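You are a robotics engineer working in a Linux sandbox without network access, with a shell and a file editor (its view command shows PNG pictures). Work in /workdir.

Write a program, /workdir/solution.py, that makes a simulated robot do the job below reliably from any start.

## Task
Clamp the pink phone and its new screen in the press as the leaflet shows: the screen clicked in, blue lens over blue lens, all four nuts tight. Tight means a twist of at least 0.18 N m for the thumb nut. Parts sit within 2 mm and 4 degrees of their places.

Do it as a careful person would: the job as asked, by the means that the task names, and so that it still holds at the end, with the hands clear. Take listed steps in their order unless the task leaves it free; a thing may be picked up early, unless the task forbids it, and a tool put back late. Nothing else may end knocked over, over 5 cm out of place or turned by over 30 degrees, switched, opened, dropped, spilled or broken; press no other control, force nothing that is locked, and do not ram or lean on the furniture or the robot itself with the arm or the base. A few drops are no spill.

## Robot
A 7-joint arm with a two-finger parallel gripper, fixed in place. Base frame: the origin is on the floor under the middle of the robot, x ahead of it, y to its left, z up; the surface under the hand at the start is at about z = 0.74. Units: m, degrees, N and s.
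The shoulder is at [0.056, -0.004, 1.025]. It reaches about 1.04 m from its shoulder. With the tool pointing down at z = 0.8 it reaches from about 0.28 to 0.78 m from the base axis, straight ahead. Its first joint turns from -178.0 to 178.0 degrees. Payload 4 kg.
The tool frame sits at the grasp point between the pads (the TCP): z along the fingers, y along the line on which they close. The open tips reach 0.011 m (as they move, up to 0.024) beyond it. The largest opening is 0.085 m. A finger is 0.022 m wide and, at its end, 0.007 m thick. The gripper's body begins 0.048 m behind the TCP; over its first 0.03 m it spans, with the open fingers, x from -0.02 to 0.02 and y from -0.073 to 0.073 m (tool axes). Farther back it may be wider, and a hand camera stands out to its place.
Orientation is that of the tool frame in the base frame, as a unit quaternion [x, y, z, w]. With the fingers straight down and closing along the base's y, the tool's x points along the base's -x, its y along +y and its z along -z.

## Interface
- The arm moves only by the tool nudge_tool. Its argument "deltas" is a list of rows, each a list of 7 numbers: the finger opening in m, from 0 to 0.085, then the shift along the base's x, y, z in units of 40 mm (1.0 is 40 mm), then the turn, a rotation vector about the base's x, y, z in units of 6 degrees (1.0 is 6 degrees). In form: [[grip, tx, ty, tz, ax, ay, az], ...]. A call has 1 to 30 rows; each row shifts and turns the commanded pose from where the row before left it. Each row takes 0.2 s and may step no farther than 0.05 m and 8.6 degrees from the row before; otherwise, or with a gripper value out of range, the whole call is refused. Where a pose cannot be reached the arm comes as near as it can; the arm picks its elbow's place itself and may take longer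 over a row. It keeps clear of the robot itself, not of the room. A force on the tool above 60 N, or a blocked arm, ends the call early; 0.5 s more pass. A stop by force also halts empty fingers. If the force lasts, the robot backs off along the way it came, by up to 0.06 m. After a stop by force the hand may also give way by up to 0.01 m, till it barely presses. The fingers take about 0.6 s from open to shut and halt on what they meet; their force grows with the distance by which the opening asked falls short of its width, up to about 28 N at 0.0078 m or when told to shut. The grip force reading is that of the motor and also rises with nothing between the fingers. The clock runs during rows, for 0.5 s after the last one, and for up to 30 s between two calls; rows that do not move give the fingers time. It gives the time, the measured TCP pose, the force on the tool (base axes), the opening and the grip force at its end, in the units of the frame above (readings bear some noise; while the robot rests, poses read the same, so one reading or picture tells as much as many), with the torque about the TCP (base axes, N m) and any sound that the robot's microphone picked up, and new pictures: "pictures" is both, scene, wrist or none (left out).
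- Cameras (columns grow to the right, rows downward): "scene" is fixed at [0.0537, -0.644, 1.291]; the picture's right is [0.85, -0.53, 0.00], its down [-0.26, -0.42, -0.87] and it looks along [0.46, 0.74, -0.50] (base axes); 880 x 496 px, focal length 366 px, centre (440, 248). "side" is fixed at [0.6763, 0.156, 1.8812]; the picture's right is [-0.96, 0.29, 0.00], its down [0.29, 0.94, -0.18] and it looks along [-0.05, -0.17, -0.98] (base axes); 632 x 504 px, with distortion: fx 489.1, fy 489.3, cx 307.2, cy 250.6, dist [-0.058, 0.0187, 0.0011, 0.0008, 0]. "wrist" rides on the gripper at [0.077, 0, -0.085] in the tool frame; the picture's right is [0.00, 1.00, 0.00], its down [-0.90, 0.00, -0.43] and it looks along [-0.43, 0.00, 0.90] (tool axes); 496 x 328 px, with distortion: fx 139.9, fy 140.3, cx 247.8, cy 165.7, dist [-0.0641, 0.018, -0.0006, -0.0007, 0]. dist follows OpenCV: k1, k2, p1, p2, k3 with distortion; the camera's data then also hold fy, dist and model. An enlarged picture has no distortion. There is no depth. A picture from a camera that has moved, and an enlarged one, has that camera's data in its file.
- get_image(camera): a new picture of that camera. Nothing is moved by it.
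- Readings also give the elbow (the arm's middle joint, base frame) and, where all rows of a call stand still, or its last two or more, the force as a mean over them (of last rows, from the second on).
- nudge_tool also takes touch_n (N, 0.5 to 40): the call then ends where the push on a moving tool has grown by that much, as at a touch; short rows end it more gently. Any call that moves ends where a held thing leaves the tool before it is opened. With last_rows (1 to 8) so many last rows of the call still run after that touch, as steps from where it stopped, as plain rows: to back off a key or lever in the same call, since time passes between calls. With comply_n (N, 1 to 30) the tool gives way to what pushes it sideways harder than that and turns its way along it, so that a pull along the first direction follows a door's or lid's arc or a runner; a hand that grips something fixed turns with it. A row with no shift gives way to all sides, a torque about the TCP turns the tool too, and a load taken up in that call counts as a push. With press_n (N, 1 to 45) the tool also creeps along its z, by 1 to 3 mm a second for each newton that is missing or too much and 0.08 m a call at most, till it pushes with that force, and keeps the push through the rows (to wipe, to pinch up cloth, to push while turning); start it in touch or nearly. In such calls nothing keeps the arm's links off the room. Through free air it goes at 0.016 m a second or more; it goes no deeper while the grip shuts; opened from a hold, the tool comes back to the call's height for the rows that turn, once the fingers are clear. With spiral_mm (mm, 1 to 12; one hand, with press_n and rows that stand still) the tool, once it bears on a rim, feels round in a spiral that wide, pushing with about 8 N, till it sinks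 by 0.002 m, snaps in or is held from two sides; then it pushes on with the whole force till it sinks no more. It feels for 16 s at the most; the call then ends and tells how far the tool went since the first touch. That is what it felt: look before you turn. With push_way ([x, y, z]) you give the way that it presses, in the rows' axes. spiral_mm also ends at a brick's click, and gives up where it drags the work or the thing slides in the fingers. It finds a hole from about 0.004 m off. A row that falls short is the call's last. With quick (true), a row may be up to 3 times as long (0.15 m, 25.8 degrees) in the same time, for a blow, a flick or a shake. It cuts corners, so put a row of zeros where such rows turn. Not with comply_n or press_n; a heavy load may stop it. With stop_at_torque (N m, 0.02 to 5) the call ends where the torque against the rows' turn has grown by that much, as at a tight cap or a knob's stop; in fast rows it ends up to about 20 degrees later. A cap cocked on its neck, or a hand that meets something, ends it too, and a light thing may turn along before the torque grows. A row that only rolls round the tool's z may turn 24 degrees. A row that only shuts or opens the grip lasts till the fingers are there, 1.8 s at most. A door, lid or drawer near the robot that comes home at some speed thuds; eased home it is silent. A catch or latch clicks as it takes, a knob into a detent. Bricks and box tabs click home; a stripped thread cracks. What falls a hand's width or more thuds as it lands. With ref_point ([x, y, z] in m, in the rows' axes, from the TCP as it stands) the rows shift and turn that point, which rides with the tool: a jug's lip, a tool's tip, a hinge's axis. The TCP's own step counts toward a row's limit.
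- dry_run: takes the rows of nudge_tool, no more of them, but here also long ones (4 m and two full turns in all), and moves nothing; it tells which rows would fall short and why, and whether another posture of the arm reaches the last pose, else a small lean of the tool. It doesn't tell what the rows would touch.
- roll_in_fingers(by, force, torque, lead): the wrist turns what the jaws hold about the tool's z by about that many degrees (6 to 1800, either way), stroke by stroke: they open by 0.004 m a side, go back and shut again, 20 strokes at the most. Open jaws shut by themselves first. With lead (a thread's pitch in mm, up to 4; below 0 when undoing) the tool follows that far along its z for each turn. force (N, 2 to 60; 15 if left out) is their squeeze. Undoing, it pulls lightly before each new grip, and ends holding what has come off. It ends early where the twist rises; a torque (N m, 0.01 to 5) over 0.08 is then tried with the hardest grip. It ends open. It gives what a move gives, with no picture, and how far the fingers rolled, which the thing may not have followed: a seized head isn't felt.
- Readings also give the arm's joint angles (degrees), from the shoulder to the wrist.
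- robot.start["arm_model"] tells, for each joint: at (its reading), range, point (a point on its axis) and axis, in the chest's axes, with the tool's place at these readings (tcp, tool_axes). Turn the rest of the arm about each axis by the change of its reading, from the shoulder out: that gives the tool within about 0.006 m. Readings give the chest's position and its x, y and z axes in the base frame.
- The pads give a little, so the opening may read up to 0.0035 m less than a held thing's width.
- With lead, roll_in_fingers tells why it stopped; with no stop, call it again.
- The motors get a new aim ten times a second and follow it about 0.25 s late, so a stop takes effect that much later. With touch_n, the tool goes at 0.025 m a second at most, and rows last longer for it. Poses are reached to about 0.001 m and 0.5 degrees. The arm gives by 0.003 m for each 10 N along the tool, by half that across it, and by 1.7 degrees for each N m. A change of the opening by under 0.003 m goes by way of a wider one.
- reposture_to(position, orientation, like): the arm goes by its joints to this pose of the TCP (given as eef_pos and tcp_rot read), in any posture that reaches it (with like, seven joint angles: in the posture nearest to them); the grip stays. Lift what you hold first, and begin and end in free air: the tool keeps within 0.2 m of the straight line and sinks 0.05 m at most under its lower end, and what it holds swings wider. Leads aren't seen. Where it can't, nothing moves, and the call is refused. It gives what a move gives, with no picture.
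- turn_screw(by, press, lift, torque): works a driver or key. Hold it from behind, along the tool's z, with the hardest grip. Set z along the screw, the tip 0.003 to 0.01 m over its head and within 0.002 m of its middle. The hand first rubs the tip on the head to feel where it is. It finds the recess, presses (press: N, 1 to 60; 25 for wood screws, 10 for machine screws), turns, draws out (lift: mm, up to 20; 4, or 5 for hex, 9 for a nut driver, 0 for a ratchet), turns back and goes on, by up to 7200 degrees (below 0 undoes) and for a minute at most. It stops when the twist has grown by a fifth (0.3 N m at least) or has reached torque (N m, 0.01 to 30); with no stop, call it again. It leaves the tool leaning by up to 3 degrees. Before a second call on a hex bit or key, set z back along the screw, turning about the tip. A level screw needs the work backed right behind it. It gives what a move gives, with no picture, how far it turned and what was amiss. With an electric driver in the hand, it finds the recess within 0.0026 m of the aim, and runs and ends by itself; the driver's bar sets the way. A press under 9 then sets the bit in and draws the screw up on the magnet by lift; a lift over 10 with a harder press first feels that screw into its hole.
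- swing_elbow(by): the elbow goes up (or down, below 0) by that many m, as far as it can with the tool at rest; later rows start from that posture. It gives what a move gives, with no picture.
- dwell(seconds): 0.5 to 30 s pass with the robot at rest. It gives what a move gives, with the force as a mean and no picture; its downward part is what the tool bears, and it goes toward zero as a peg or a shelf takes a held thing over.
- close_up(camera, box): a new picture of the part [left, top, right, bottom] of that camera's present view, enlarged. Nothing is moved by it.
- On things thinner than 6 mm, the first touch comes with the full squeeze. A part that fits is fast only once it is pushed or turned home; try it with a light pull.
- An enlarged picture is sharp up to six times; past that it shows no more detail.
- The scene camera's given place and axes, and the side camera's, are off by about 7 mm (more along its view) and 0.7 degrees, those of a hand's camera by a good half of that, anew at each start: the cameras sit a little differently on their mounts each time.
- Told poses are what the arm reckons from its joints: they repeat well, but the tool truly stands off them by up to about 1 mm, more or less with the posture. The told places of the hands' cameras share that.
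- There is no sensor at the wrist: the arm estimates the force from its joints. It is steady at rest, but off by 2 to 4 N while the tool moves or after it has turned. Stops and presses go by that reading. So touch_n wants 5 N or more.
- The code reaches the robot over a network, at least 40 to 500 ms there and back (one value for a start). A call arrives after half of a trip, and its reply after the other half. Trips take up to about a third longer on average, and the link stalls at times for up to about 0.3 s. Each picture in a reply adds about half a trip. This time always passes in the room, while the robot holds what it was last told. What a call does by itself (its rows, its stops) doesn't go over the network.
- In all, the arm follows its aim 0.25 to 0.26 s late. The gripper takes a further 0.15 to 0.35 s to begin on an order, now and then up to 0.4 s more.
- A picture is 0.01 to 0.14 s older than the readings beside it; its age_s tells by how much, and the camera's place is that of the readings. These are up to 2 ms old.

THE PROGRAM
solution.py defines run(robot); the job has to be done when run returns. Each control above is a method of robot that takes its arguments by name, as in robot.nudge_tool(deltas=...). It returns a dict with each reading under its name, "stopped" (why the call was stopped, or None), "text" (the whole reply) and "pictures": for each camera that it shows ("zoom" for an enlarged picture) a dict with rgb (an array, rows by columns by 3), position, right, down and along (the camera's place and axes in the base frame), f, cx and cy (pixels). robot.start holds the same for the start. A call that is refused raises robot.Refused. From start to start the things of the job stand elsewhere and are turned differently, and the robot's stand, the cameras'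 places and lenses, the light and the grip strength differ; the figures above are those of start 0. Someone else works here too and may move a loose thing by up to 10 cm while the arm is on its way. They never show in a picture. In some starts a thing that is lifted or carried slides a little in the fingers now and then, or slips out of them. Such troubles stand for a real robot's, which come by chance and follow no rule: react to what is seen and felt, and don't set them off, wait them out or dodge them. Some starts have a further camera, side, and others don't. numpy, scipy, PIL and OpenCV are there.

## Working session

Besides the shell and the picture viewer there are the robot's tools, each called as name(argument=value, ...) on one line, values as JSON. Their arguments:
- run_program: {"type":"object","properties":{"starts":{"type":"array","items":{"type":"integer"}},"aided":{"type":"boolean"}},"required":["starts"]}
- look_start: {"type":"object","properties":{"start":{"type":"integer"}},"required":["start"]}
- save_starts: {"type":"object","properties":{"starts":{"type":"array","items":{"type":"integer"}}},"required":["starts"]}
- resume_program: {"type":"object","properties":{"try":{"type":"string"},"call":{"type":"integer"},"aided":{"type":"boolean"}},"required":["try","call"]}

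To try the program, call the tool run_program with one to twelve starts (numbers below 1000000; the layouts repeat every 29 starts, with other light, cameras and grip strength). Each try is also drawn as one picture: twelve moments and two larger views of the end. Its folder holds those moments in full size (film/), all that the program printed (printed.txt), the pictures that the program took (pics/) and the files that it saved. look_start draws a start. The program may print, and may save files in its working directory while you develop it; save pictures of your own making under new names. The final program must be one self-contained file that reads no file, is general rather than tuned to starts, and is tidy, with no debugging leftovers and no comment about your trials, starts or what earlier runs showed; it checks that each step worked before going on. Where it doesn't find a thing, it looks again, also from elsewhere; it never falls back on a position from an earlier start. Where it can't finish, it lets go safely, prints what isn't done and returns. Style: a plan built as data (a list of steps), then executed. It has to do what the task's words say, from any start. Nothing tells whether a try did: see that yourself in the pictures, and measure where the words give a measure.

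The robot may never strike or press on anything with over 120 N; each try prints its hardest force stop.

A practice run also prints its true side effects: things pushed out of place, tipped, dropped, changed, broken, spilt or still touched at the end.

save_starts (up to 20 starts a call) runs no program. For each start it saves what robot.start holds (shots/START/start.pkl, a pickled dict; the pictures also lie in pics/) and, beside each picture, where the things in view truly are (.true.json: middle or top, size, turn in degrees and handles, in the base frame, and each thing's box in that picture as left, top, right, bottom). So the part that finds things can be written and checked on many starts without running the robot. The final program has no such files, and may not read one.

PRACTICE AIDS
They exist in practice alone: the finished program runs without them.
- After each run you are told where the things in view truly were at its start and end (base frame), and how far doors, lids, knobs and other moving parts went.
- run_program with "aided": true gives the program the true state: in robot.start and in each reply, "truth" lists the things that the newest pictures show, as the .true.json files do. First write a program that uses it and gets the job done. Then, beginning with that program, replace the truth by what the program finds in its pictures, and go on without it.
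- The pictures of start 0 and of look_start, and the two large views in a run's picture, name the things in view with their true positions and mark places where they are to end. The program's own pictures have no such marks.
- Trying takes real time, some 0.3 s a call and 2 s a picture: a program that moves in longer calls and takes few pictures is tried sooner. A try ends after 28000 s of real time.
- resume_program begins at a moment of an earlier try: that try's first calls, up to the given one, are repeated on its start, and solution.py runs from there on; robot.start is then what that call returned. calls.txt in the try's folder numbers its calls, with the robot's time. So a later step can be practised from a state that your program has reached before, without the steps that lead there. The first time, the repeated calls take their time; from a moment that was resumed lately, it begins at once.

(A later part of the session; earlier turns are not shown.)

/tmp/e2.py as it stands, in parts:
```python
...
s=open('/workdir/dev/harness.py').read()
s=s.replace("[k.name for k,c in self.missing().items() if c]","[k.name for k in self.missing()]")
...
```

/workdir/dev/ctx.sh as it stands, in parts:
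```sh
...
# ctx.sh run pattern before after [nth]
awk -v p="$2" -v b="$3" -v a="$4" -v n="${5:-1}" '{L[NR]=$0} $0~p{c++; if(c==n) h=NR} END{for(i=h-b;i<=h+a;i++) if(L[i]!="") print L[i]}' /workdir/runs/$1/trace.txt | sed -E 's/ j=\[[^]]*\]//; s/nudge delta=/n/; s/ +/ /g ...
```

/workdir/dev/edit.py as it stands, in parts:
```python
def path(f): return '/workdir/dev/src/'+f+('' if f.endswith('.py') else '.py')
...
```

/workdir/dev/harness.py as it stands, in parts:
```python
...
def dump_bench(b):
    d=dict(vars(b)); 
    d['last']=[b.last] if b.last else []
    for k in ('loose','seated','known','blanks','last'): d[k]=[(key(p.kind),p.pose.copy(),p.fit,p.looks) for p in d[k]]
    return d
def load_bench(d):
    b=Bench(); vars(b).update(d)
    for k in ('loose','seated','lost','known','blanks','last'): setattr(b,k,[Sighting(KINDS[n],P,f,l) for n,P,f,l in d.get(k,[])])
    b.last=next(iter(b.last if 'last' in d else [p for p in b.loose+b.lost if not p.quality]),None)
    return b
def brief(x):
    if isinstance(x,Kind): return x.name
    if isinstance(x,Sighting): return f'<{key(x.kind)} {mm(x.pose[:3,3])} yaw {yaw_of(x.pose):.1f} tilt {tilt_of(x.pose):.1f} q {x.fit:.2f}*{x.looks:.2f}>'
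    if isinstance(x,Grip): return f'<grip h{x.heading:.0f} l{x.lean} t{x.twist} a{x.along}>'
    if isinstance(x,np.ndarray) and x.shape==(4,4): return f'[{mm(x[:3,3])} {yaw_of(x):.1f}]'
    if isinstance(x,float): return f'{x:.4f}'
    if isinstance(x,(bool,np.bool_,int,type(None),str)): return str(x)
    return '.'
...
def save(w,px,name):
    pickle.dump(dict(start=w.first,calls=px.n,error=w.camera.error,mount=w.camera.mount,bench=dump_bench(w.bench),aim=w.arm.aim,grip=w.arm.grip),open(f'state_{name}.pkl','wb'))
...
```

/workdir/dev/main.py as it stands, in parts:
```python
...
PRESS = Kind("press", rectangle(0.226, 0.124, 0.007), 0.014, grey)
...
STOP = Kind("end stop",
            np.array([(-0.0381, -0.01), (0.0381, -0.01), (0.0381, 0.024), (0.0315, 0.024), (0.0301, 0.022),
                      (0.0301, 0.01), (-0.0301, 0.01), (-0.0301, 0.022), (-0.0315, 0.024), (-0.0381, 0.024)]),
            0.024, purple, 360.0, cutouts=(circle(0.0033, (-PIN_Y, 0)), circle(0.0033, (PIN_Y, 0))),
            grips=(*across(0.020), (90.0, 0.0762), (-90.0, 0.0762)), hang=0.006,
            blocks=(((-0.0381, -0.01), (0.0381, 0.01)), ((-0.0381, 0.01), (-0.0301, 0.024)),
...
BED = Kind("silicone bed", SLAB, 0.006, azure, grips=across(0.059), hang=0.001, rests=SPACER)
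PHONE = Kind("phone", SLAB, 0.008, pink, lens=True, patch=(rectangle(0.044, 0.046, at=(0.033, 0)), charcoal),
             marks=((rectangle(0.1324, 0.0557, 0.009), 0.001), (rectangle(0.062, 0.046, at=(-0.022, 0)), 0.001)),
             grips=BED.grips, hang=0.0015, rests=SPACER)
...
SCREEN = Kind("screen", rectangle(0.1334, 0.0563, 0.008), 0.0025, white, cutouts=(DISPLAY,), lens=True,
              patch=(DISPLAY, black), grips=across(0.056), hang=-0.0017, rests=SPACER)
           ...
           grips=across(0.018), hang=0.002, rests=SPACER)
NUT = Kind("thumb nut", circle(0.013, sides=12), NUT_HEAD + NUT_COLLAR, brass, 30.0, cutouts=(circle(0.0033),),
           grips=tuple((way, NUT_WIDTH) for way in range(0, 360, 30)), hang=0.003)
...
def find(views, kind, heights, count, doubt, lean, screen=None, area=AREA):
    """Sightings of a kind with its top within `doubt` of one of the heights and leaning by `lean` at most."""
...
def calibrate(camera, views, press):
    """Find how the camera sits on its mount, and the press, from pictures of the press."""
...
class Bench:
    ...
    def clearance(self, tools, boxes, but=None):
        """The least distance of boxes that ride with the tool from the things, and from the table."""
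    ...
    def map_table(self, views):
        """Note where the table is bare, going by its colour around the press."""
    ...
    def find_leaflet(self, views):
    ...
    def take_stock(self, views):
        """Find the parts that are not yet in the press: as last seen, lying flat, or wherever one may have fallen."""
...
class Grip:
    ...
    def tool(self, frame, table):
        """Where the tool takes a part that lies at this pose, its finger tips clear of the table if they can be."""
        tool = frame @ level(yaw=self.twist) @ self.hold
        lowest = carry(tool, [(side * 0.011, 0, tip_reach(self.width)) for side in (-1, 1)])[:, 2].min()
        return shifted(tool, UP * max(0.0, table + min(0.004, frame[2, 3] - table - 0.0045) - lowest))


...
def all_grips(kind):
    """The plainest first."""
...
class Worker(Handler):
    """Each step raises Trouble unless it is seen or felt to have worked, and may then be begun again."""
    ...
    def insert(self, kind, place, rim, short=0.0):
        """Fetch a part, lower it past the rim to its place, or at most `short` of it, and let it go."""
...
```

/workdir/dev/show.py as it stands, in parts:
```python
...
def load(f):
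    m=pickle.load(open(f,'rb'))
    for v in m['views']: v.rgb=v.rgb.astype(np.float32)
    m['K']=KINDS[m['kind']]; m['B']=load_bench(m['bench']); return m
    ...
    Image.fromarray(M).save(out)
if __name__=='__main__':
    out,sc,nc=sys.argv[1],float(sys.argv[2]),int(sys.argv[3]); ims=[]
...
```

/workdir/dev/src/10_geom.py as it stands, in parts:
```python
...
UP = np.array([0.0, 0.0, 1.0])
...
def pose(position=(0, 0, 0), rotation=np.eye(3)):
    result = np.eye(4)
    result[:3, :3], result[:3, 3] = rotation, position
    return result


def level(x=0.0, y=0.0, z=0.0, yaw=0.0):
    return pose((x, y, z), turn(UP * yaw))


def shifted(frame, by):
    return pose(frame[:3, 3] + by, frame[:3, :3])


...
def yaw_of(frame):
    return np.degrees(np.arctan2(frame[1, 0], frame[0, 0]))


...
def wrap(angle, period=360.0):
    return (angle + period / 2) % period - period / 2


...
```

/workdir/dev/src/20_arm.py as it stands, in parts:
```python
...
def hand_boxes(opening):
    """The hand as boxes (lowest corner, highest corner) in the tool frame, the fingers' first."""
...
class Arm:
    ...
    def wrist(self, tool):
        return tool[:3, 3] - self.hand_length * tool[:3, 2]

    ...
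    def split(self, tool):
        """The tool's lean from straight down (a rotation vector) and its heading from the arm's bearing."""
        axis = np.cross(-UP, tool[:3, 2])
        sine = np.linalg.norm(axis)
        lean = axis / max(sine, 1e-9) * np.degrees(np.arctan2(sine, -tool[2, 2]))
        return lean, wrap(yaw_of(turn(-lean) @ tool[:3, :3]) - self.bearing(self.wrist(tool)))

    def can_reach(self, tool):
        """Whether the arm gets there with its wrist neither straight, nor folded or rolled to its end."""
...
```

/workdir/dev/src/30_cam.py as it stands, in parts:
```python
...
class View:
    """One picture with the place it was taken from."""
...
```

```bash
cd /workdir/runs; for s in 029_start124 029_start127; do awk '/^== 14/{f=1} /^== 15/{f=0} f' $s/trace.txt | sed -E 's/ j=\[[^]]*\]//' > /tmp/t_$s.txt; grep -n "twist\|heard" /tmp/t_$s.txt | sed -E 's/thumb nut //; s/ tilt.*//' | cut -c1-120 | awk '/> twist/{printf "\n%s ", $0; next} /< twist/{printf "=> %s", $NF; next} {printf " [%s %s %s]", $1,$(NF-2), $NF}' ; echo; done; grep -n -B14 -A12 "pop" /tmp/t_029_start124.txt | head -70
```

```text
2: > twist <[686.8 133.9 808.7] yaw 30.0 => False
20: > twist <[592.8 205.9 808.7] yaw 30.0 => False
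37: > twist <[592.8 133.9 808.7] yaw 30.0 => False
54: > twist <[686.8 205.9 808.7] yaw 30.0 => False
71: > twist <[686.8 133.9 808.5] yaw -40.0 => False
88: > twist <[592.8 205.9 808.5] yaw -40.0 => False
105: > twist <[592.8 133.9 808.5] yaw -40.0 => False
122: > twist <[686.8 205.9 808.5] yaw -40.0 => False
139: > twist <[686.8 133.9 808.3] yaw -110.0 => False
156: > twist <[592.8 205.9 808.3] yaw -110.0 => False
173: > twist <[592.8 133.9 808.3] yaw -110.0 => False
190: > twist <[686.8 205.9 808.3] yaw -110.0 => False
207: > twist <[686.8 133.9 808.1] yaw 180.0 => False
224: > twist <[592.8 205.9 808.1] yaw 180.0 => False
241: > twist <[592.8 133.9 808.1] yaw 180.0 => False
258: > twist <[686.8 205.9 808.1] yaw 180.0 => False
275: > twist <[686.8 133.9 807.9] yaw 110.0 => False
292: > twist <[592.8 205.9 807.9] yaw 110.0 => False
309: > twist <[592.8 133.9 807.9] yaw 110.0 => False
326: > twist <[686.8 205.9 807.9] yaw 110.0 => False
343: > twist <[686.8 133.9 807.7] yaw 40.0  [358:1409 w=0.0396 'pop'}]=> False
360: > twist <[592.8 205.9 807.7] yaw 40.0  [367:1416 w=0.0256 'snap'}]=> False
377: > twist <[592.8 133.9 807.7] yaw 40.0 => False
394: > twist <[686.8 205.9 807.7] yaw 40.0  [409:1454 w=0.0396 'pop'}]=> False
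411: > twist <[686.8 133.9 807.5] yaw -30.0  [418:1461 w=0.0241 'snap'}] [419:1462 w=0.0241 'pop'}] [420:1463 w=0.0241 'snap'}]=> False
428: > twist <[592.8 205.9 807.5] yaw -30.0 => False
445: > twist <[592.8 133.9 807.5] yaw -30.0 => False
462: > twist <[686.8 205.9 807.5] yaw -30.0 => False
479: > twist <[686.8 133.9 807.3] yaw -100.0 => False
496: > twist <[592.8 205.9 807.3] yaw -100.0 => False
513: > twist <[592.8 133.9 807.3] yaw -100.0 => False
530: > twist <[686.8 205.9 807.3] yaw -100.0 => False
547: > twist <[686.8 133.9 807.1] yaw -170.0 => False
564: > twist <[592.8 205.9 807.1] yaw -170.0 => True
578: > twist <[592.8 133.9 807.1] yaw -170.0  [590:1613 w=0.0241 'pop'}]=> False
595: > twist <[686.8 205.9 807.1] yaw -170.0  [605:1626 w=0.0252 'snap'}]=> False
612: > twist <[686.8 133.9 806.9] yaw 120.0 => True
627: > twist <[592.8 205.9 807. ] yaw 150.0 => True
639: > twist <[592.8 133.9 806.9] yaw 120.0  [650:1665 w=0.0241 'pop'}]=> False
656: > twist <[686.8 205.9 806.9] yaw 120.0  [667:1680 w=0.0245 'snap'}]=> False
673: > twist <[686.8 133.9 806.8] yaw 70.0 => True
685: > twist <[592.8 205.9 807. ] yaw 130.0 => True
699: > twist <[592.8 133.9 806.8] yaw 50.0  [710:1717 w=0.0245 'pop'}] [711:1718 w=0.0252 'snap'}]=> True
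714: > twist <[686.8 205.9 806.8] yaw 50.0 => True

2: > twist <[686.7  83.9 808.5] yaw 29.9 => False
19: > twist <[592.9 156.  808.5] yaw 29.9 => False
37: > twist <[592.7  84.  808.5] yaw 29.9 => False
54: > twist <[686.9 155.9 808.5] yaw 29.9 => False
71: > twist <[686.7  83.9 808.3] yaw -40.1 => False
88: > twist <[592.9 156.  808.3] yaw -40.1 => False
105: > twist <[592.7  84.  808.3] yaw -40.1 => False
122: > twist <[686.9 155.9 808.3] yaw -40.1 => False
139: > twist <[686.7  83.9 808.1] yaw -110.1 => False
156: > twist <[592.9 156.  808.1] yaw -110.1 => False
173: > twist <[592.7  84.  808.1] yaw -110.1 => False
190: > twist <[686.9 155.9 808.1] yaw -110.1 => False
207: > twist <[686.7  83.9 807.9] yaw 179.9 => False
224: > twist <[592.9 156.  807.9] yaw 179.9 => False
241: > twist <[592.7  84.  807.9] yaw 179.9 => False
258: > twist <[686.9 155.9 807.9] yaw 179.9 => False
275: > twist <[686.7  83.9 807.7] yaw 109.9 => False
292: > twist <[592.9 156.  807.7] yaw 109.9 => False
309: > twist <[592.7  84.  807.7] yaw 109.9 => False
326: > twist <[686.9 155.9 807.7] yaw 109.9 => False
344: > twist <[686.7  83.9 807.5] yaw 39.9 => False
361: > twist <[592.9 156.  807.5] yaw 39.9 => False
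378: > twist <[592.7  84.  807.5] yaw 39.9 => False
396: > twist <[686.9 155.9 807.5] yaw 39.9  [410:1461 w=0.0255 'pop'}]=> False
413: > twist <[686.7  83.9 807.3] yaw -30.1  [420:1469 w=0.0255 'snap'}] [422:1471 w=0.0255 'pop'}] [423:1472 w=0.0255 'snap'}] [424:1473 w=0.0255 'pop'}] [425:1474 w=0.0255 'snap'}]=> False
430: > twist <[592.9 156.  807.3] yaw -30.1  [440:1487 w=0.0255 'pop'}] [441:1488 w=0.0255 'snap'}]=> False
448: > twist <[592.7  84.  807.3] yaw -30.1 => False
465: > twist <[686.9 155.9 807.3] yaw -30.1 => False
482: > twist <[686.7  83.9 807.1] yaw -100.1 => False
499: > twist <[592.9 156.  807.1] yaw -100.1 => False
516: > twist <[592.7  84.  807.1] yaw -100.1 => False
533: > twist <[686.9 155.9 807.1] yaw -100.1 => False
550: > twist <[686.7  83.9 806.9] yaw -170.1 => False
567: > twist <[592.9 156.  806.9] yaw -170.1 => False
584: > twist <[592.7  84.  806.9] yaw -170.1 => False
601: > twist <[686.9 155.9 806.9] yaw -170.1 => False
618: > twist <[686.7  83.9 806.7] yaw 119.9 => True
635: > twist <[592.9 156.  806.7] yaw 119.9 => True
653: > twist <[592.7  84.  806.7] yaw 119.9 => True
668: > twist <[686.9 155.9 806.7] yaw 119.9 => True
344-1395 nudge delta=2 t=2719.0 p=[0.6863,0.2052,0.8554] F=[-0.4,1.3,-0.1] w=0.0392  
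345-1396 nudge delta=9 t=2721.5 p=[0.6865,0.134,0.8558] F=[-0.9,1.0,0.9] w=0.0392  
346-1397 nudge delta=1 t=2722.3 p=[0.6866,0.1339,0.8396] F=[-0.5,1.1,0.9] w=0.0392  
347-1398 nudge delta=1 t=2723.2 p=[0.6864,0.1335,0.8387] F=[-0.8,0.9,0.0] w=0.0392  
348-1399 nudge delta=7 touch=10 t=2725.3 p=[0.6862,0.1337,0.8202] F=[0.4,-0.4,1.3] w=0.0392  
349-1400 nudge delta=1 touch=10 t=2726.2 p=[0.6871,0.1346,0.8209] F=[-0.4,-0.7,0.0] w=0.0392  
350-1401 nudge delta=3 t=2728.0 p=[0.6871,0.1345,0.8207] F=[0.7,-0.6,-0.6] w=0.0256  
351-1402 nudge delta=3 t=2729.3 p=[0.6871,0.1345,0.8207] F=[-0.7,-1.0,-1.5] w=0.0256  
352-1403 nudge delta=3 t=2730.6 p=[0.6871,0.1345,0.8207] F=[-0.5,-0.2,-1.4] w=0.0256  
353-1404 nudge delta=3 t=2731.8 p=[0.6871,0.1345,0.8206] F=[-0.2,-0.4,-0.2] w=0.0256  
354-1405 nudge delta=3 t=2733.2 p=[0.6871,0.1345,0.8206] F=[-0.3,-0.1,-0.7] w=0.0256  
355-1406 nudge delta=3 t=2734.5 p=[0.6871,0.1345,0.8206] F=[-0.8,-0.4,0.6] w=0.0256  
356-1407 nudge delta=3 t=2735.8 p=[0.6871,0.1345,0.8206] F=[-1.0,0.8,0.1] w=0.0256  
357-1408 nudge delta=3 t=2737.1 p=[0.6871,0.1346,0.8205] F=[-0.9,0.4,-0.5] w=0.0256  
358:1409 nudge delta=3 t=2738.5 p=[0.6871,0.1345,0.8205] F=[-0.6,0.9,-0.8] w=0.0396  {'heard': 'pop'}
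359- < twist False
360- > twist <thumb nut [592.8 205.9 807.7] yaw 40.0 tilt 0.0 q 0.00*1.00>
361-1410 nudge delta=2 t=2739.6 p=[0.6867,0.1337,0.8557] F=[-0.8,-0.5,-1.9] w=0.0396  
362-1411 nudge delta=18 t=2743.9 p=[0.5929,0.2054,0.8551] F=[-0.5,-0.8,-0.7] w=0.0396  
363-1412 nudge delta=1 t=2744.8 p=[0.5934,0.2054,0.8391] F=[0.1,-1.6,-0.9] w=0.0396  
364-1413 nudge delta=1 t=2745.6 p=[0.5932,0.2055,0.8388] F=[0.1,-1.1,-1.0] w=0.0396  
365-1414 nudge delta=7 touch=10 t=2747.7 p=[0.5932,0.2053,0.8207] F=[-0.1,-0.1,1.4] w=0.0396  
366-1415 nudge delta=1 touch=10 t=2748.6 p=[0.5933,0.2054,0.8211] F=[0.0,-0.2,-1.1] w=0.0396  
367-1416 nudge delta=3 t=2750.2 p=[0.593,0.2061,0.821] F=[1.5,-0.1,-1.2] w=0.0256  {'heard': 'snap'}
368-1417 nudge delta=3 t=2751.5 p=[0.5931,0.2061,0.8209] F=[0.4,0.8,-0.9] w=0.0256  
369-1418 nudge delta=3 t=2752.7 p=[0.593,0.2061,0.8209] F=[-0.9,0.5,-1.7] w=0.0256  
370-1419 nudge delta=3 t=2754.0 p=[0.593,0.2061,0.8209] F=[0.1,1.1,-0.9] w=0.0256  
--
395-1440 nudge delta=2 t=2781.0 p=[0.5926,0.1342,0.8556] F=[1.0,-0.7,-0.9] w=0.0392  
396-1441 nudge delta=10 t=2783.6 p=[0.6867,0.2058,0.8553] F=[1.3,-1.5,-0.7] w=0.0392  
397-1442 nudge delta=1 t=2784.5 p=[0.6869,0.2061,0.8391] F=[1.1,-0.8,-0.4] w=0.0392  
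398-1443 nudge delta=1 t=2785.4 p=[0.6868,0.2059,0.8389] F=[0.9,-0.8,-0.7] w=0.0392  
399-1444 nudge delta=7 touch=10 t=2787.4 p=[0.6866,0.2058,0.8204] F=[-0.2,0.6,0.2] w=0.0392  
400-1445 nudge delta=1 touch=10 t=2788.3 p=[0.6868,0.2059,0.8207] F=[0.6,0.1,0.7] w=0.0392  
401-1446 nudge delta=3 t=2790.0 p=[0.6866,0.206,0.8205] F=[-1.5,-1.4,-1.0] w=0.0256  
402-1447 nudge delta=3 t=2791.3 p=[0.6865,0.2061,0.8205] F=[0.0,-0.2,0.2] w=0.0256  
403-1448 nudge delta=3 t=2792.6 p=[0.6865,0.2061,0.8204] F=[0.7,0.0,-0.4] w=0.0256  
404-1449 nudge delta=3 t=2794.0 p=[0.6865,0.2062,0.8204] F=[0.7,1.1,-0.7] w=0.0256  
405-1450 nudge delta=3 t=2795.2 p=[0.6865,0.2063,0.8204] F=[-0.7,-0.8,-1.5] w=0.0256  
406-1451 nudge delta=3 t=2796.5 p=[0.6864,0.2067,0.8204] F=[0.5,0.3,0.2] w=0.0256  
407-1452 nudge delta=3 t=2797.8 p=[0.6865,0.2068,0.8203] F=[-0.1,0.4,0.6] w=0.0256  
408-1453 nudge delta=3 t=2799.0 p=[0.6865,0.2068,0.8203] F=[2.4,1.4,-0.2] w=0.0256  
409:1454 nudge delta=3 t=2800.7 p=[0.6864,0.2065,0.8203] F=[0.0,0.2,0.5] w=0.0396  {'heard': 'pop'}
410- < twist False
411- > twist <thumb nut [686.8 133.9 807.5] yaw -30.0 tilt 0.0 q 0.00*1.00>
412-1455 nudge delta=2 t=2801.8 p=[0.6866,0.206,0.8565] F=[0.1,-0.8,-1.1] w=0.0396  
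413-1456 nudge delta=17 t=2805.9 p=[0.6868,0.1333,0.8552] F=[0.1,-0.8,0.0] w=0.0396  
414-1457 nudge delta=1 t=2806.7 p=[0.6871,0.1341,0.8389] F=[0.9,-1.9,-0.1] w=0.0396  
415-1458 nudge delta=1 t=2807.6 p=[0.6868,0.1339,0.8384] F=[0.7,-0.9,-0.6] w=0.0396  
416-1459 nudge delta=7 touch=10 t=2809.6 p=[0.6867,0.134,0.8204] F=[-1.2,-0.3,0.5] w=0.0396  
417-1460 nudge delta=1 touch=10 t=2810.6 p=[0.6867,0.134,0.8206] F=[-0.6,0.7,0.3] w=0.0396  
418-1461 nudge delta=3 t=2812.2 p=[0.6869,0.134,0.8207] F=[0.6,-0.2,0.3] w=0.0241  {'heard': 'snap'}
419:1462 nudge delta=3 t=2813.5 p=[0.6868,0.1341,0.8207] F=[2.1,-0.6,0.2] w=0.0241  {'heard': 'pop'}
420-1463 nudge delta=3 t=2814.8 p=[0.6868,0.1341,0.8207] F=[0.4,0.1,0.3] w=0.0241  {'heard': 'snap'}
421-1464 nudge delta=3 t=2816.0 p=[0.6868,0.1341,0.8207] F=[0.7,-0.7,0.6] w=0.0241  
422-1465 nudge delta=3 t=2817.3 p=[0.6867,0.1341,0.8206] F=[1.0,0.2,-0.1] w=0.0241  
423-1466 nudge delta=3 t=2818.5 p=[0.6867,0.1342,0.8206] F=[1.7,1.0,-0.1] w=0.0241  
424-1467 nudge delta=3 t=2819.8 p=[0.6867,0.1342,0.8206] F=[0.2,0.6,1.2] w=0.0241  
425-1468 nudge delta=3 t=2821.0 p=[0.6867,0.1343,0.8206] F=[1.1,2.0,1.0] w=0.0241  
426-1469 nudge delta=3 t=2822.9 p=[0.6867,0.1342,0.8206] F=[0.7,0.7,-0.3] w=0.0392  
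427- < twist False
428- > twist <thumb nut [592.8 205.9 807.5] yaw -30.0 tilt 0.0 q 0.00*1.00>
429-1470 nudge delta=2 t=2824.1 p=[0.6862,0.1345,0.8558] F=[0.9,0.1,-0.7] w=0.0392  
430-1471 nudge delta=10 t=2826.7 p=[0.5928,0.2057,0.8555] F=[2.6,-1.5,-0.9] w=0.0392  
431-1472 nudge delta=1 t=2827.6 p=[0.593,0.2063,0.8387] F=[0.8,-1.2,0.2] w=0.0392  
--
576-1601 nudge delta=3 t=3009.7 p=[0.5927,0.2061,0.8203] F=[-0.8,1.8,-0.7] w=0.0392  
577- < twist True
578- > twist <thumb nut [592.8 133.9 807.1] yaw -170.0 tilt 0.0 q 0.00*1.00>
579-1602 nudge delta=2 t=3010.8 p=[0.5926,0.2057,0.8559] F=[-0.4,2.1,-0.6] w=0.0392  
```

save_starts(starts=[16,23,24])

```text
shots/16: start.pkl, pics/000_scene.true.json, pics/000_wrist.true.json, pics/000_side.true.json
shots/23: start.pkl, pics/000_scene.true.json, pics/000_wrist.true.json, pics/000_side.true.json
shots/24: start.pkl, pics/000_scene.true.json, pics/000_wrist.true.json, pics/000_side.true.json
```

```bash
cd /workdir/runs; ls 030_start16/pics | grep zoom.png | head -40 | tr '\n' ' '; echo; grep -c close_up 030_start16/calls.txt; ls 030_start16/pics | grep -c zoom.png; ls 030_start24/pics | grep zoom.png | tr '\n' ' '; echo; grep close_up 030_start24/calls.txt | awk '{printf "%s@%s ",$1,$2}'; echo; grep -n "roll_in" 030_start24/calls.txt | awk '{printf "%s@%s ",$1,$2}'; echo; echo; grep close_up 030_start23/calls.txt | awk '{printf "%s@%s ",$1,$2}'; echo; grep "roll_in" 030_start23/calls.txt | awk '{printf "%s@%s ",$1,$2}'
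```

```text
005_zoom.png 008_zoom.png 012_zoom.png 016_zoom.png 019_zoom.png 023_zoom.png 027_zoom.png 030_zoom.png 034_zoom.png 037_zoom.png 041_zoom.png 045_zoom.png 062_zoom.png 075_zoom.png 077_zoom.png 085_zoom.png 091_zoom.png 112_zoom.png 125_zoom.png 127_zoom.png 138_zoom.png 144_zoom.png 156_zoom.png 159_zoom.png 167_zoom.png 178_zoom.png 190_zoom.png 192_zoom.png 204_zoom.png 210_zoom.png 218_zoom.png 224_zoom.png 229_zoom.png 236_zoom.png 240_zoom.png 243_zoom.png 246_zoom.png 249_zoom.png 252_zoom.png 258_zoom.png 
109
109
005_zoom.png 008_zoom.png 012_zoom.png 015_zoom.png 019_zoom.png 022_zoom.png 026_zoom.png 029_zoom.png 033_zoom.png 036_zoom.png 040_zoom.png 043_zoom.png 060_zoom.png 082_zoom.png 095_zoom.png 097_zoom.png 1001_zoom.png 1004_zoom.png 1007_zoom.png 1013_zoom.png 105_zoom.png 111_zoom.png 1124_zoom.png 1129_zoom.png 1134_zoom.png 1141_zoom.png 1145_zoom.png 1148_zoom.png 1151_zoom.png 1154_zoom.png 1157_zoom.png 1162_zoom.png 1274_zoom.png 1279_zoom.png 1284_zoom.png 1291_zoom.png 1294_zoom.png 1297_zoom.png 1300_zoom.png 1303_zoom.png 1306_zoom.png 1311_zoom.png 1316_zoom.png 1321_zoom.png 1328_zoom.png 132_zoom.png 1331_zoom.png 1334_zoom.png 1337_zoom.png 1340_zoom.png 1343_zoom.png 1352_zoom.png 1357_zoom.png 1362_zoom.png 1369_zoom.png 1372_zoom.png 1375_zoom.png 1378_zoom.png 1381_zoom.png 1384_zoom.png 1389_zoom.png 1394_zoom.png 1399_zoom.png 1406_zoom.png 1409_zoom.png 1412_zoom.png 1415_zoom.png 1418_zoom.png 1421_zoom.png 1430_zoom.png 1435_zoom.png 1440_zoom.png 1447_zoom.png 144_zoom.png 1450_zoom.png 1453_zoom.png 1456_zoom.png 1459_zoom.png 1462_zoom.png 1467_zoom.png 146_zoom.png 1472_zoom.png 1477_zoom.png 1484_zoom.png 1487_zoom.png 1490_zoom.png 1493_zoom.png 1496_zoom.png 1499_zoom.png 1508_zoom.png 1513_zoom.png 1518_zoom.png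 1525_zoom.png 1528_zoom.png 1531_zoom.png 1534_zoom.png 1537_zoom.png 1540_zoom.png 1545_zoom.png 154_zoom.png 1550_zoom.png 1555_zoom.png 1562_zoom.png 1565_zoom.png 1568_zoom.png 1571_zoom.png 1574_zoom.png 1577_zoom.png 1586_zoom.png 1591_zoom.png 1596_zoom.png 1603_zoom.png 1606_zoom.png 1609_zoom.png 160_zoom.png 1612_zoom.png 1615_zoom.png 1618_zoom.png 1623_zoom.png 1628_zoom.png 1633_zoom.png 1640_zoom.png 1643_zoom.png 1646_zoom.png 1649_zoom.png 1652_zoom.png 1655_zoom.png 172_zoom.png 174_zoom.png 183_zoom.png 194_zoom.png 206_zoom.png 208_zoom.png 223_zoom.png 229_zoom.png 234_zoom.png 254_zoom.png 258_zoom.png 261_zoom.png 265_zoom.png 279_zoom.png 281_zoom.png 294_zoom.png 312_zoom.png 324_zoom.png 327_zoom.png 334_zoom.png 345_zoom.png 359_zoom.png 361_zoom.png 376_zoom.png 387_zoom.png 398_zoom.png 401_zoom.png 412_zoom.png 417_zoom.png 429_zoom.png 431_zoom.png 439_zoom.png 445_zoom.png 456_zoom.png 458_zoom.png 464_zoom.png 516_zoom.png 527_zoom.png 529_zoom.png 536_zoom.png 584_zoom.png 596_zoom.png 601_zoom.png 606_zoom.png 613_zoom.png 617_zoom.png 620_zoom.png 623_zoom.png 626_zoom.png 629_zoom.png 634_zoom.png 645_zoom.png 647_zoom.png 653_zoom.png 700_zoom.png 711_zoom.png 713_zoom.png 720_zoom.png 826_zoom.png 831_zoom.png 836_zoom.png 843_zoom.png 847_zoom.png 850_zoom.png 853_zoom.png 856_zoom.png 859_zoom.png 864_zoom.png 975_zoom.png 980_zoom.png 985_zoom.png 992_zoom.png 995_zoom.png 998_zoom.png 
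4@5.7 7@8.8 10@11.7 13@14.9 16@17.8 19@20.6 22@27.1 25@29.7 28@34.0 31@36.7 34@41.0 37@43.5 49@96.3 67@124.2 78@139.2 80@140.7 87@152.6 92@162.1 110@191.2 121@205.9 123@207.4 130@218.8 135@225.6 146@239.6 148@240.9 156@256.0 166@274.6 177@289.4 179@290.9 193@309.2 198@313.6 203@322.9 221@353.6 225@357.4 228@359.9 231@363.3 244@382.5 246@384.0 259@400.2 275@428.4 287@447.7 289@449.0 296@459.9 306@480.5 319@500.5 321@501.9 336@517.9 346@537.5 357@552.2 359@553.7 370@570.8 375@577.1 386@592.3 388@593.8 396@607.8 401@613.7 412@629.3 414@630.7 420@639.7 467@829.8 478@843.8 480@845.3 487@856.8 531@1037.5 543@1054.2 548@1058.4 553@1062.8 560@1070.1 563@1073.0 566@1076.1 569@1079.0 572@1082.0 575@1084.9 580@1097.9 591@1112.0 593@1113.4 599@1122.5 643@1308.3 654@1322.2 656@1323.7 663@1333.7 767@1488.2 772@1492.4 777@1496.8 784@1505.9 787@1508.8 790@1511.7 793@1514.6 796@1517.7 799@1520.7 804@1559.2 913@1724.6 918@1728.8 923@1733.3 930@1741.8 933@1744.8 936@1747.7 939@1750.6 942@1753.5 945@1756.5 950@1795.3 1060@1962.2 1065@1966.5 1070@1970.9 1077@1980.0 1080@1982.9 1083@1986.5 1086@1989.6 1089@1993.2 1092@1996.1 1097@2034.4 1207@2206.1 1212@2210.3 1217@2214.7 1224@2223.2 1227@2226.8 1230@2229.9 1233@2232.8 1236@2235.7 1239@2238.7 1244@2276.1 1249@2280.4 1254@2285.0 1261@2293.9 1264@2297.5 1267@2300.5 1270@2303.4 1273@2307.0 1276@2309.9 1284@2349.7 1289@2354.0 1294@2359.9 1301@2368.4 1304@2371.3 1307@2374.2 1310@2377.3 1313@2380.4 1316@2383.4 1321@2420.0 1326@2424.3 1331@2428.7 1338@2437.5 1341@2440.4 1344@2443.3 1347@2446.2 1350@2449.1 1353@2452.0 1361@2492.1 1366@2496.3 1371@2500.7 1378@2509.1 1381@2512.1 1384@2515.1 1387@2518.0 1390@2520.9 1393@2523.9 1398@2560.5 1403@2565.0 1408@2569.4 1415@2578.4 1418@2581.5 1421@2584.3 1424@2587.3 1427@2590.3 1430@2593.3 1438@2633.1 1443@2637.4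 1448@2642.0 1455@2650.6 1458@2653.7 1461@2656.6 1464@2659.5 1467@2662.4 1470@2665.3 1475@2701.9 1480@2706.1 1485@2710.6 1492@2719.5 1495@2722.5 1498@2725.4 1501@2728.3 1504@2731.2 1507@2734.1 1515@2774.2 1520@2778.5 1525@2782.9 1532@2791.4 1535@2794.2 1538@2797.2 1541@2800.2 1544@2803.3 1547@2806.2 1552@2842.9 1557@2847.3 1562@2851.8 1569@2860.7 1572@2863.6 1575@2866.5 1578@2869.5 1581@2872.4 1584@2875.4 
427:427@682.1 437:437@730.0 447:447@778.3 455:455@809.8 494:494@901.1 503:503@948.6 511:511@994.9 519:519@1016.7 606:606@1166.3 614:614@1212.8 622:622@1258.4 631:631@1291.3 670:670@1344.7 678:678@1358.3 686:686@1369.9 694:694@1382.5 702:702@1393.8 710:710@1405.7 718:718@1417.9 726:726@1429.3 734:734@1441.5 742:742@1454.5 750:750@1466.0 758:758@1477.5 816:816@1581.8 824:824@1594.6 832:832@1605.9 840:840@1618.1 848:848@1629.7 856:856@1642.6 864:864@1654.5 872:872@1666.4 880:880@1678.0 888:888@1689.3 896:896@1700.9 904:904@1713.3 962:962@1817.9 970:970@1831.8 978:978@1843.7 986:986@1856.0 994:994@1867.5 1002:1002@1878.8 1010:1010@1891.1 1018:1018@1902.5 1027:1027@1915.5 1035:1035@1928.6 1043:1043@1940.1 1051:1051@1951.9 1109:1109@2057.3 1117:1117@2071.3 1125:1125@2082.7 1133:1133@2094.2 1141:1141@2106.5 1149:1149@2119.0 1157:1157@2132.2 1165:1165@2144.8 1174:1174@2158.7 1182:1182@2171.6 1190:1190@2183.2 1198:1198@2194.7 

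4@7.4 7@11.4 10@15.1 13@19.1 16@22.9 19@26.8 22@34.5 25@37.9 28@43.0 31@46.6 34@51.8 37@55.2 49@112.5 67@146.8 79@171.2 81@173.2 88@186.8 93@195.8 111@229.7 122@250.2 124@252.6 133@268.4 138@278.6 154@304.7 159@310.3 164@316.3 171@326.5 174@330.3 177@334.2 180@337.9 183@341.6 186@345.3 191@358.2 201@377.7 212@395.0 214@397.2 221@411.9 226@417.5 231@425.3 242@442.0 244@444.1 252@457.2 267@487.4 279@509.2 281@511.2 289@524.5 299@547.0 315@574.6 320@580.3 325@586.1 332@595.8 335@599.6 338@603.3 341@607.1 344@611.0 347@616.3 352@632.8 356@637.7 359@641.1 362@644.4 381@676.5 385@681.4 388@684.8 391@688.2 404@711.4 406@713.4 415@727.3 425@749.8 438@769.4 440@771.4 447@786.6 452@794.5 463@813.9 465@815.9 475@834.1 480@840.9 491@858.0 493@860.0 505@877.3 549@1075.3 560@1091.4 562@1093.5 568@1104.4 611@1295.2 622@1311.4 624@1313.4 630@1323.0 674@1520.5 685@1536.5 687@1538.5 694@1550.6 1389@2805.2 1392@2809.0 1395@2812.7 1398@2816.5 1401@2820.2 1404@2824.1 1421@2858.7 1424@2862.4 1427@2866.3 1430@2870.1 1433@2873.9 1436@2877.7 1453@2911.8 1456@2915.6 1459@2919.3 1462@2923.1 1465@2926.8 1468@2930.6 1485@2965.9 1488@2969.8 1491@2973.7 1494@2977.4 1497@2981.2 1500@2985.0 1517@3019.7 1520@3023.7 1523@3027.5 1526@3031.4 1529@3035.2 1532@3038.9 1549@3073.6 1552@3077.3 1555@3081.1 1558@3084.9 1561@3088.6 1564@3092.4 1581@3126.7 1584@3130.5 1587@3134.2 1590@3137.9 1593@3141.9 1596@3145.7 1613@3180.6 1616@3184.5 1619@3188.3 1622@3192.0 1625@3195.9 1628@3199.6 
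512@922.2 520@970.4 529@1019.8 537@1053.9 575@1151.0 583@1199.3 591@1247.8 599@1271.8 638@1369.5 646@1418.4 654@1466.1 662@1499.5 701@1595.2 709@1644.7 717@1693.3 725@1726.5 
```

```bash
cd /workdir/dev; cat > off.py <<'E'
"""offline: rebuild the survey of a clean run from its pictures"""
import sys,glob,json,pickle
from show import *
cv2.setNumThreads(1)
class R: pass
def pictures(run):
    fs=sorted(glob.glob(f'/workdir/runs/{run}/pics/*_zoom.png'),key=lambda f:int(f.split('/')[-1].split('_')[0]))
    calls=[int(l.split()[0]) for l in open(f'/workdir/runs/{run}/calls.txt') if 'close_up' in l]
    return dict(zip(calls,fs))
def view(w,f,opening=0.085):
    p=json.load(open(f.replace('.png','.json'))); p['rgb']=np.array(Image.open(f)); return View(p,w.camera,opening)
def rebuild(run,start,top=0.754):
    r=R(); r.start=pickle.load(open(f'/workdir/shots/{start}/start.pkl','rb')); w=Worker(r)
    pics=pictures(run); fs=list(pics.values())
    views=[view(w,f) for f in fs[:6]]; close=[view(w,f) for f in fs[6:12]]
    seen=max((s for v in views for s in find([v],PRESS,[top],1,0.01,0.5)),key=lambda s:s.quality)
    press=level(*seen.pose[:2,3],top,wrap(yaw_of(seen.pose)+90,180)-90)
    b=w.bench; b.press=calibrate(w.camera,close,press); b.map_table(views); b.find_leaflet(views); b.take_stock(views)
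    return w,pics,views
if __name__=='__main__':
    w,pics,views=rebuild(sys.argv[1],int(sys.argv[2]),float(sys.argv[3]) if len(sys.argv)>3 else 0.754)
    b=w.bench; print('press',brief(b.press),'leaflet',brief(b.leaflet))
    for p in b.loose: print(brief(p))
    pickle.dump(dict(start=w.robot.start if hasattr(w,'robot') else w.arm.robot.start,calls=0,error=w.camera.error,mount=w.camera.mount,bench=dump_bench(b),aim=w.arm.aim,grip=w.arm.grip),open(f'/workdir/runs/{sys.argv[1]}/state_off.pkl','wb'))
E
export OMP_NUM_THREADS=1; (python3 off.py 030_start16 16 > /tmp/o16.txt 2>&1 &  python3 off.py 030_start24 24 > /tmp/o24.txt 2>&1; wait); cat /tmp/o16.txt /tmp/o24.txt; nohup python3 off.py 030_start23 23 > /tmp/o23.txt 2>&1 &
```

```text
press [[690.3  70.1 754. ] -90.0] leaflet [[838.4  87.7 739.8] -90.1]
<pressing pad [ 531.6 -132.8  758.3] yaw 80.5 tilt 0.0 q 1.00*1.00>
<thumb nut [487.  273.4 755.1] yaw -0.6 tilt 0.0 q 1.00*1.00>
<end stop [ 554.1 -345.9  764.3] yaw 92.9 tilt 0.0 q 1.00*1.00>
<thumb nut [786.8 135.8 753.5] yaw 14.8 tilt 0.0 q 1.00*1.00>
<thumb nut [ 679.2 -332.6  753.5] yaw 16.3 tilt 0.0 q 1.00*1.00>
<thumb nut [529.3  21.2 754.4] yaw -6.3 tilt 0.0 q 1.00*1.00>
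<screen [761.  303.5 753.6] yaw -80.4 tilt 0.0 q 0.99*1.00>
<silicone bed [586.7 274.2 756.8] yaw 99.5 tilt 0.0 q 0.97*1.00>
<end stop [733.5 463.7 764.3] yaw -59.3 tilt 0.0 q 0.88*1.00>
<phone [673.5 288.7 759.5] yaw -80.4 tilt 0.0 q 0.87*1.00>
<cross bar [ 683.8 -158.6  760.9] yaw 80.5 tilt 0.0 q 0.82*1.00>
<cross bar [ 731.1 -166.5  760.9] yaw 80.5 tilt 0.0 q 0.82*1.00>
<pressure plate [ 618.5 -147.7  759.1] yaw 80.4 tilt 0.0 q 0.75*1.00>
press [[641.2  69.  754. ] -90.1] leaflet [[796.4  63.7 740.2] -90.3]
<thumb nut [435.  195.4 752.7] yaw 0.2 tilt 0.0 q 1.00*1.00>
<thumb nut [455.2 -34.1 752.4] yaw 24.0 tilt 0.0 q 1.00*1.00>
<thumb nut [451.   13.7 751.9] yaw 22.0 tilt 0.0 q 1.00*1.00>
<thumb nut [372.  216.1 751.9] yaw 0.7 tilt 0.0 q 1.00*1.00>
<end stop [ 688.9 -375.7  762.9] yaw 45.8 tilt 0.0 q 0.96*1.00>
<screen [724.1 292.  753. ] yaw -89.2 tilt 0.0 q 0.94*1.00>
<pressure plate [ 627.4 -176.3  759.7] yaw 94.8 tilt 0.0 q 0.94*1.00>
<end stop [844.6 443.5 761.6] yaw 173.5 tilt 0.0 q 0.91*1.00>
<phone [636.  290.7 758.1] yaw -89.2 tilt 0.0 q 0.89*1.00>
<silicone bed [547.9 290.5 752. ] yaw 90.6 tilt 0.0 q 0.90*1.00>
<pressing pad [ 539.3 -182.7  757.8] yaw 94.5 tilt 0.0 q 0.73*1.00>
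<cross bar [ 693.2 -170.1  759.9] yaw 94.7 tilt 0.0 q 0.82*0.78>
<cross bar [ 741.  -166.3  759.9] yaw 94.6 tilt 0.0 q 0.78*0.80>
```

```bash
cd /workdir/dev; cat > /tmp/d16.py <<'E'
import sys; sys.path.insert(0,'/workdir/dev')
from off import *
st=pickle.load(open('/workdir/runs/030_start16/state_off.pkl','rb'))
r=R(); r.start=st['start']; w=Worker(r); w.camera.error=st['error']; b=w.bench=load_bench(st['bench'])
print('shoulder',w.arm.shoulder,w.arm.upper_arm+w.arm.forearm,w.arm.hand_length)
s=next(p for p in b.loose if p.kind is SCREEN)
b.loose=[p for p in b.loose if p.kind not in (STOP,BED,PHONE)]
for g in all_grips(SCREEN):
    if g.along==0 and g.lean%6==0:
        t=g.tool(s.pose,b.table)
        span=w.arm.wrist(t)-w.arm.shoulder
        print(brief(g),'reach',w.arm.can_reach(t),'far %.3f'%np.linalg.norm(span),'split',np.round(w.arm.split(t)[1]),'clear %.4f'%b.clearance([shifted(t,UP*r) for r in (0,.02,.04,.07)],hand_boxes(g.opening),s))
E
OMP_NUM_THREADS=1 python3 /tmp/d16.py; cat /tmp/o23.txt
```

```text
shoulder [0.0599   0.000224 1.0247  ] 0.7351861557733503 0.30950001615508843
<grip h0 l0 t0 a0.0> reach False far 0.766 split -104.0 clear 0.0381
<grip h180 l0 t0 a0.0> reach False far 0.766 split 76.0 clear 0.0381
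<grip h0 l-6 t0 a0.0> reach False far 0.758 split -101.0 clear 0.0364
<grip h0 l6 t0 a0.0> reach False far 0.775 split -106.0 clear 0.0385
<grip h180 l-6 t0 a0.0> reach False far 0.775 split 74.0 clear 0.0385
<grip h180 l6 t0 a0.0> reach False far 0.758 split 79.0 clear 0.0364
<grip h0 l-12 t0 a0.0> reach False far 0.752 split -99.0 clear 0.0341
<grip h0 l12 t0 a0.0> reach False far 0.784 split -109.0 clear 0.0388
<grip h180 l-12 t0 a0.0> reach False far 0.784 split 71.0 clear 0.0388
<grip h180 l12 t0 a0.0> reach False far 0.752 split 81.0 clear 0.0341
<grip h0 l-18 t0 a0.0> reach False far 0.747 split -96.0 clear 0.0315
<grip h0 l18 t0 a0.0> reach False far 0.795 split -111.0 clear 0.0356
<grip h180 l-18 t0 a0.0> reach False far 0.795 split 69.0 clear 0.0356
<grip h180 l18 t0 a0.0> reach False far 0.747 split 84.0 clear 0.0315
<grip h0 l-24 t0 a0.0> reach False far 0.744 split -94.0 clear 0.0293
<grip h0 l24 t0 a0.0> reach False far 0.807 split -113.0 clear 0.0319
<grip h180 l-24 t0 a0.0> reach False far 0.807 split 67.0 clear 0.0319
<grip h180 l24 t0 a0.0> reach False far 0.744 split 86.0 clear 0.0293
<grip h0 l-30 t0 a0.0> reach False far 0.742 split -91.0 clear 0.0188
<grip h0 l30 t0 a0.0> reach False far 0.819 split -115.0 clear 0.0280
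<grip h180 l-30 t0 a0.0> reach False far 0.819 split 65.0 clear 0.0217
<grip h180 l30 t0 a0.0> reach False far 0.742 split 89.0 clear 0.0267
<grip h0 l-36 t0 a0.0> reach False far 0.742 split -89.0 clear 0.0060
<grip h0 l36 t0 a0.0> reach False far 0.832 split -117.0 clear 0.0246
<grip h180 l-36 t0 a0.0> reach False far 0.832 split 63.0 clear 0.0090
<grip h180 l36 t0 a0.0> reach False far 0.742 split 91.0 clear 0.0240
<grip h0 l-42 t0 a0.0> reach False far 0.743 split -87.0 clear -0.0038
<grip h0 l42 t0 a0.0> reach False far 0.845 split -118.0 clear 0.0209
<grip h180 l-42 t0 a0.0> reach False far 0.845 split 62.0 clear -0.0038
<grip h180 l42 t0 a0.0> reach False far 0.743 split 93.0 clear 0.0209
<grip h0 l-48 t0 a0.0> reach False far 0.746 split -85.0 clear -0.0166
<grip h0 l48 t0 a0.0> reach False far 0.858 split -120.0 clear 0.0168
<grip h180 l-48 t0 a0.0> reach False far 0.858 split 60.0 clear -0.0166
<grip h180 l48 t0 a0.0> reach False far 0.746 split 95.0 clear 0.0168
<grip h0 l-54 t0 a0.0> reach False far 0.751 split -84.0 clear -0.0293
<grip h0 l54 t0 a0.0> reach False far 0.870 split -121.0 clear 0.0125
<grip h180 l-54 t0 a0.0> reach False far 0.870 split 59.0 clear -0.0293
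<grip h180 l54 t0 a0.0> reach False far 0.751 split 96.0 clear 0.0125
```

```bash
cd /workdir; python3 - <<'E'
import json
for t in json.load(open('shots/16/pics/000_side.true.json')) if isinstance(json.load(open('shots/16/pics/000_side.true.json')),list) else json.load(open('shots/16/pics/000_side.true.json'))['things']:
    if 'board' in t['name'] or 'screen' in t['name']: print(t)
from PIL import Image
import glob
fs=['runs/030_start16/pics/%s_zoom.png'%n for n in (224,229,236,204)]
fs=sorted(glob.glob('runs/030_start16/pics/*_zoom.png'),key=lambda f:int(f.split('/')[-1].split('_')[0]))
sel=[fs[i] for i in (26,31,32,33)]
ims=[Image.open(f) for f in sel]; print(sel,[i.size for i in ims])
M=Image.new('RGB',(1000,660))
for k,i in enumerate(ims): M.paste(i.resize((500,330)),(k%2*500,k//2*330))
M.save('/tmp/w.png')
E
cat /tmp/o23.txt
```

```text
{'name': 'white phone screen', 'centre': [0.76, 0.303, 0.752], 'size': [0.133, 0.056, 0.003], 'yaw': -80.0, 'tilt': 0, 'foot_top_z': [0.751, 0.754], 'box': [282, 98, 328, 140]}
{'name': 'phone parts board', 'centre': [0.673, 0.289, 0.745], 'size': [0.16, 0.27, 0.011], 'yaw': -80.0, 'tilt': 0, 'foot_top_z': [0.74, 0.751], 'box': [226, 93, 335, 190]}
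['runs/030_start16/pics/190_zoom.png', 'runs/030_start16/pics/224_zoom.png', 'runs/030_start16/pics/229_zoom.png', 'runs/030_start16/pics/236_zoom.png'] [(496, 324), (496, 324), (496, 324), (496, 324)]
press [[640.1  68.8 754. ] -90.1] leaflet [[788.9  80.8 740.5] -89.5]
<thumb nut [745.7  66.5 753.7] yaw 12.1 tilt 0.0 q 1.00*1.00>
<end stop [ 889.4 -229.9  764.5] yaw -33.2 tilt 0.0 q 1.00*1.00>
<thumb nut [729.1 -57.5 754.3] yaw 11.7 tilt 0.0 q 0.99*1.00>
<silicone bed [504.6 304.9 757.3] yaw 91.1 tilt 0.0 q 0.98*1.00>
<pressing pad [ 486.7 -205.6  759.1] yaw 91.0 tilt 0.0 q 0.97*1.00>
<thumb nut [488.4  99.8 755. ] yaw 24.4 tilt 0.0 q 0.95*1.00>
<pressure plate [ 574.6 -204.3  759.8] yaw 91.1 tilt 0.0 q 0.94*1.00>
<screen [681.  307.8 754.2] yaw -89.1 tilt 0.0 q 0.93*1.00>
<thumb nut [544.9 167.9 754.8] yaw 4.2 tilt 0.0 q 0.97*0.97>
<phone [593.  306.3 760. ] yaw -88.8 tilt 0.0 q 0.85*1.00>
<cross bar [ 640.7 -202.9  761.2] yaw 91.0 tilt 0.0 q 0.78*1.00>
<end stop [776.9 440.1 764.5] yaw -163.4 tilt 0.0 q 0.72*1.00>
<cross bar [ 688.8 -202.1  760.7] yaw 91.0 tilt 0.0 q 0.71*1.00>
```

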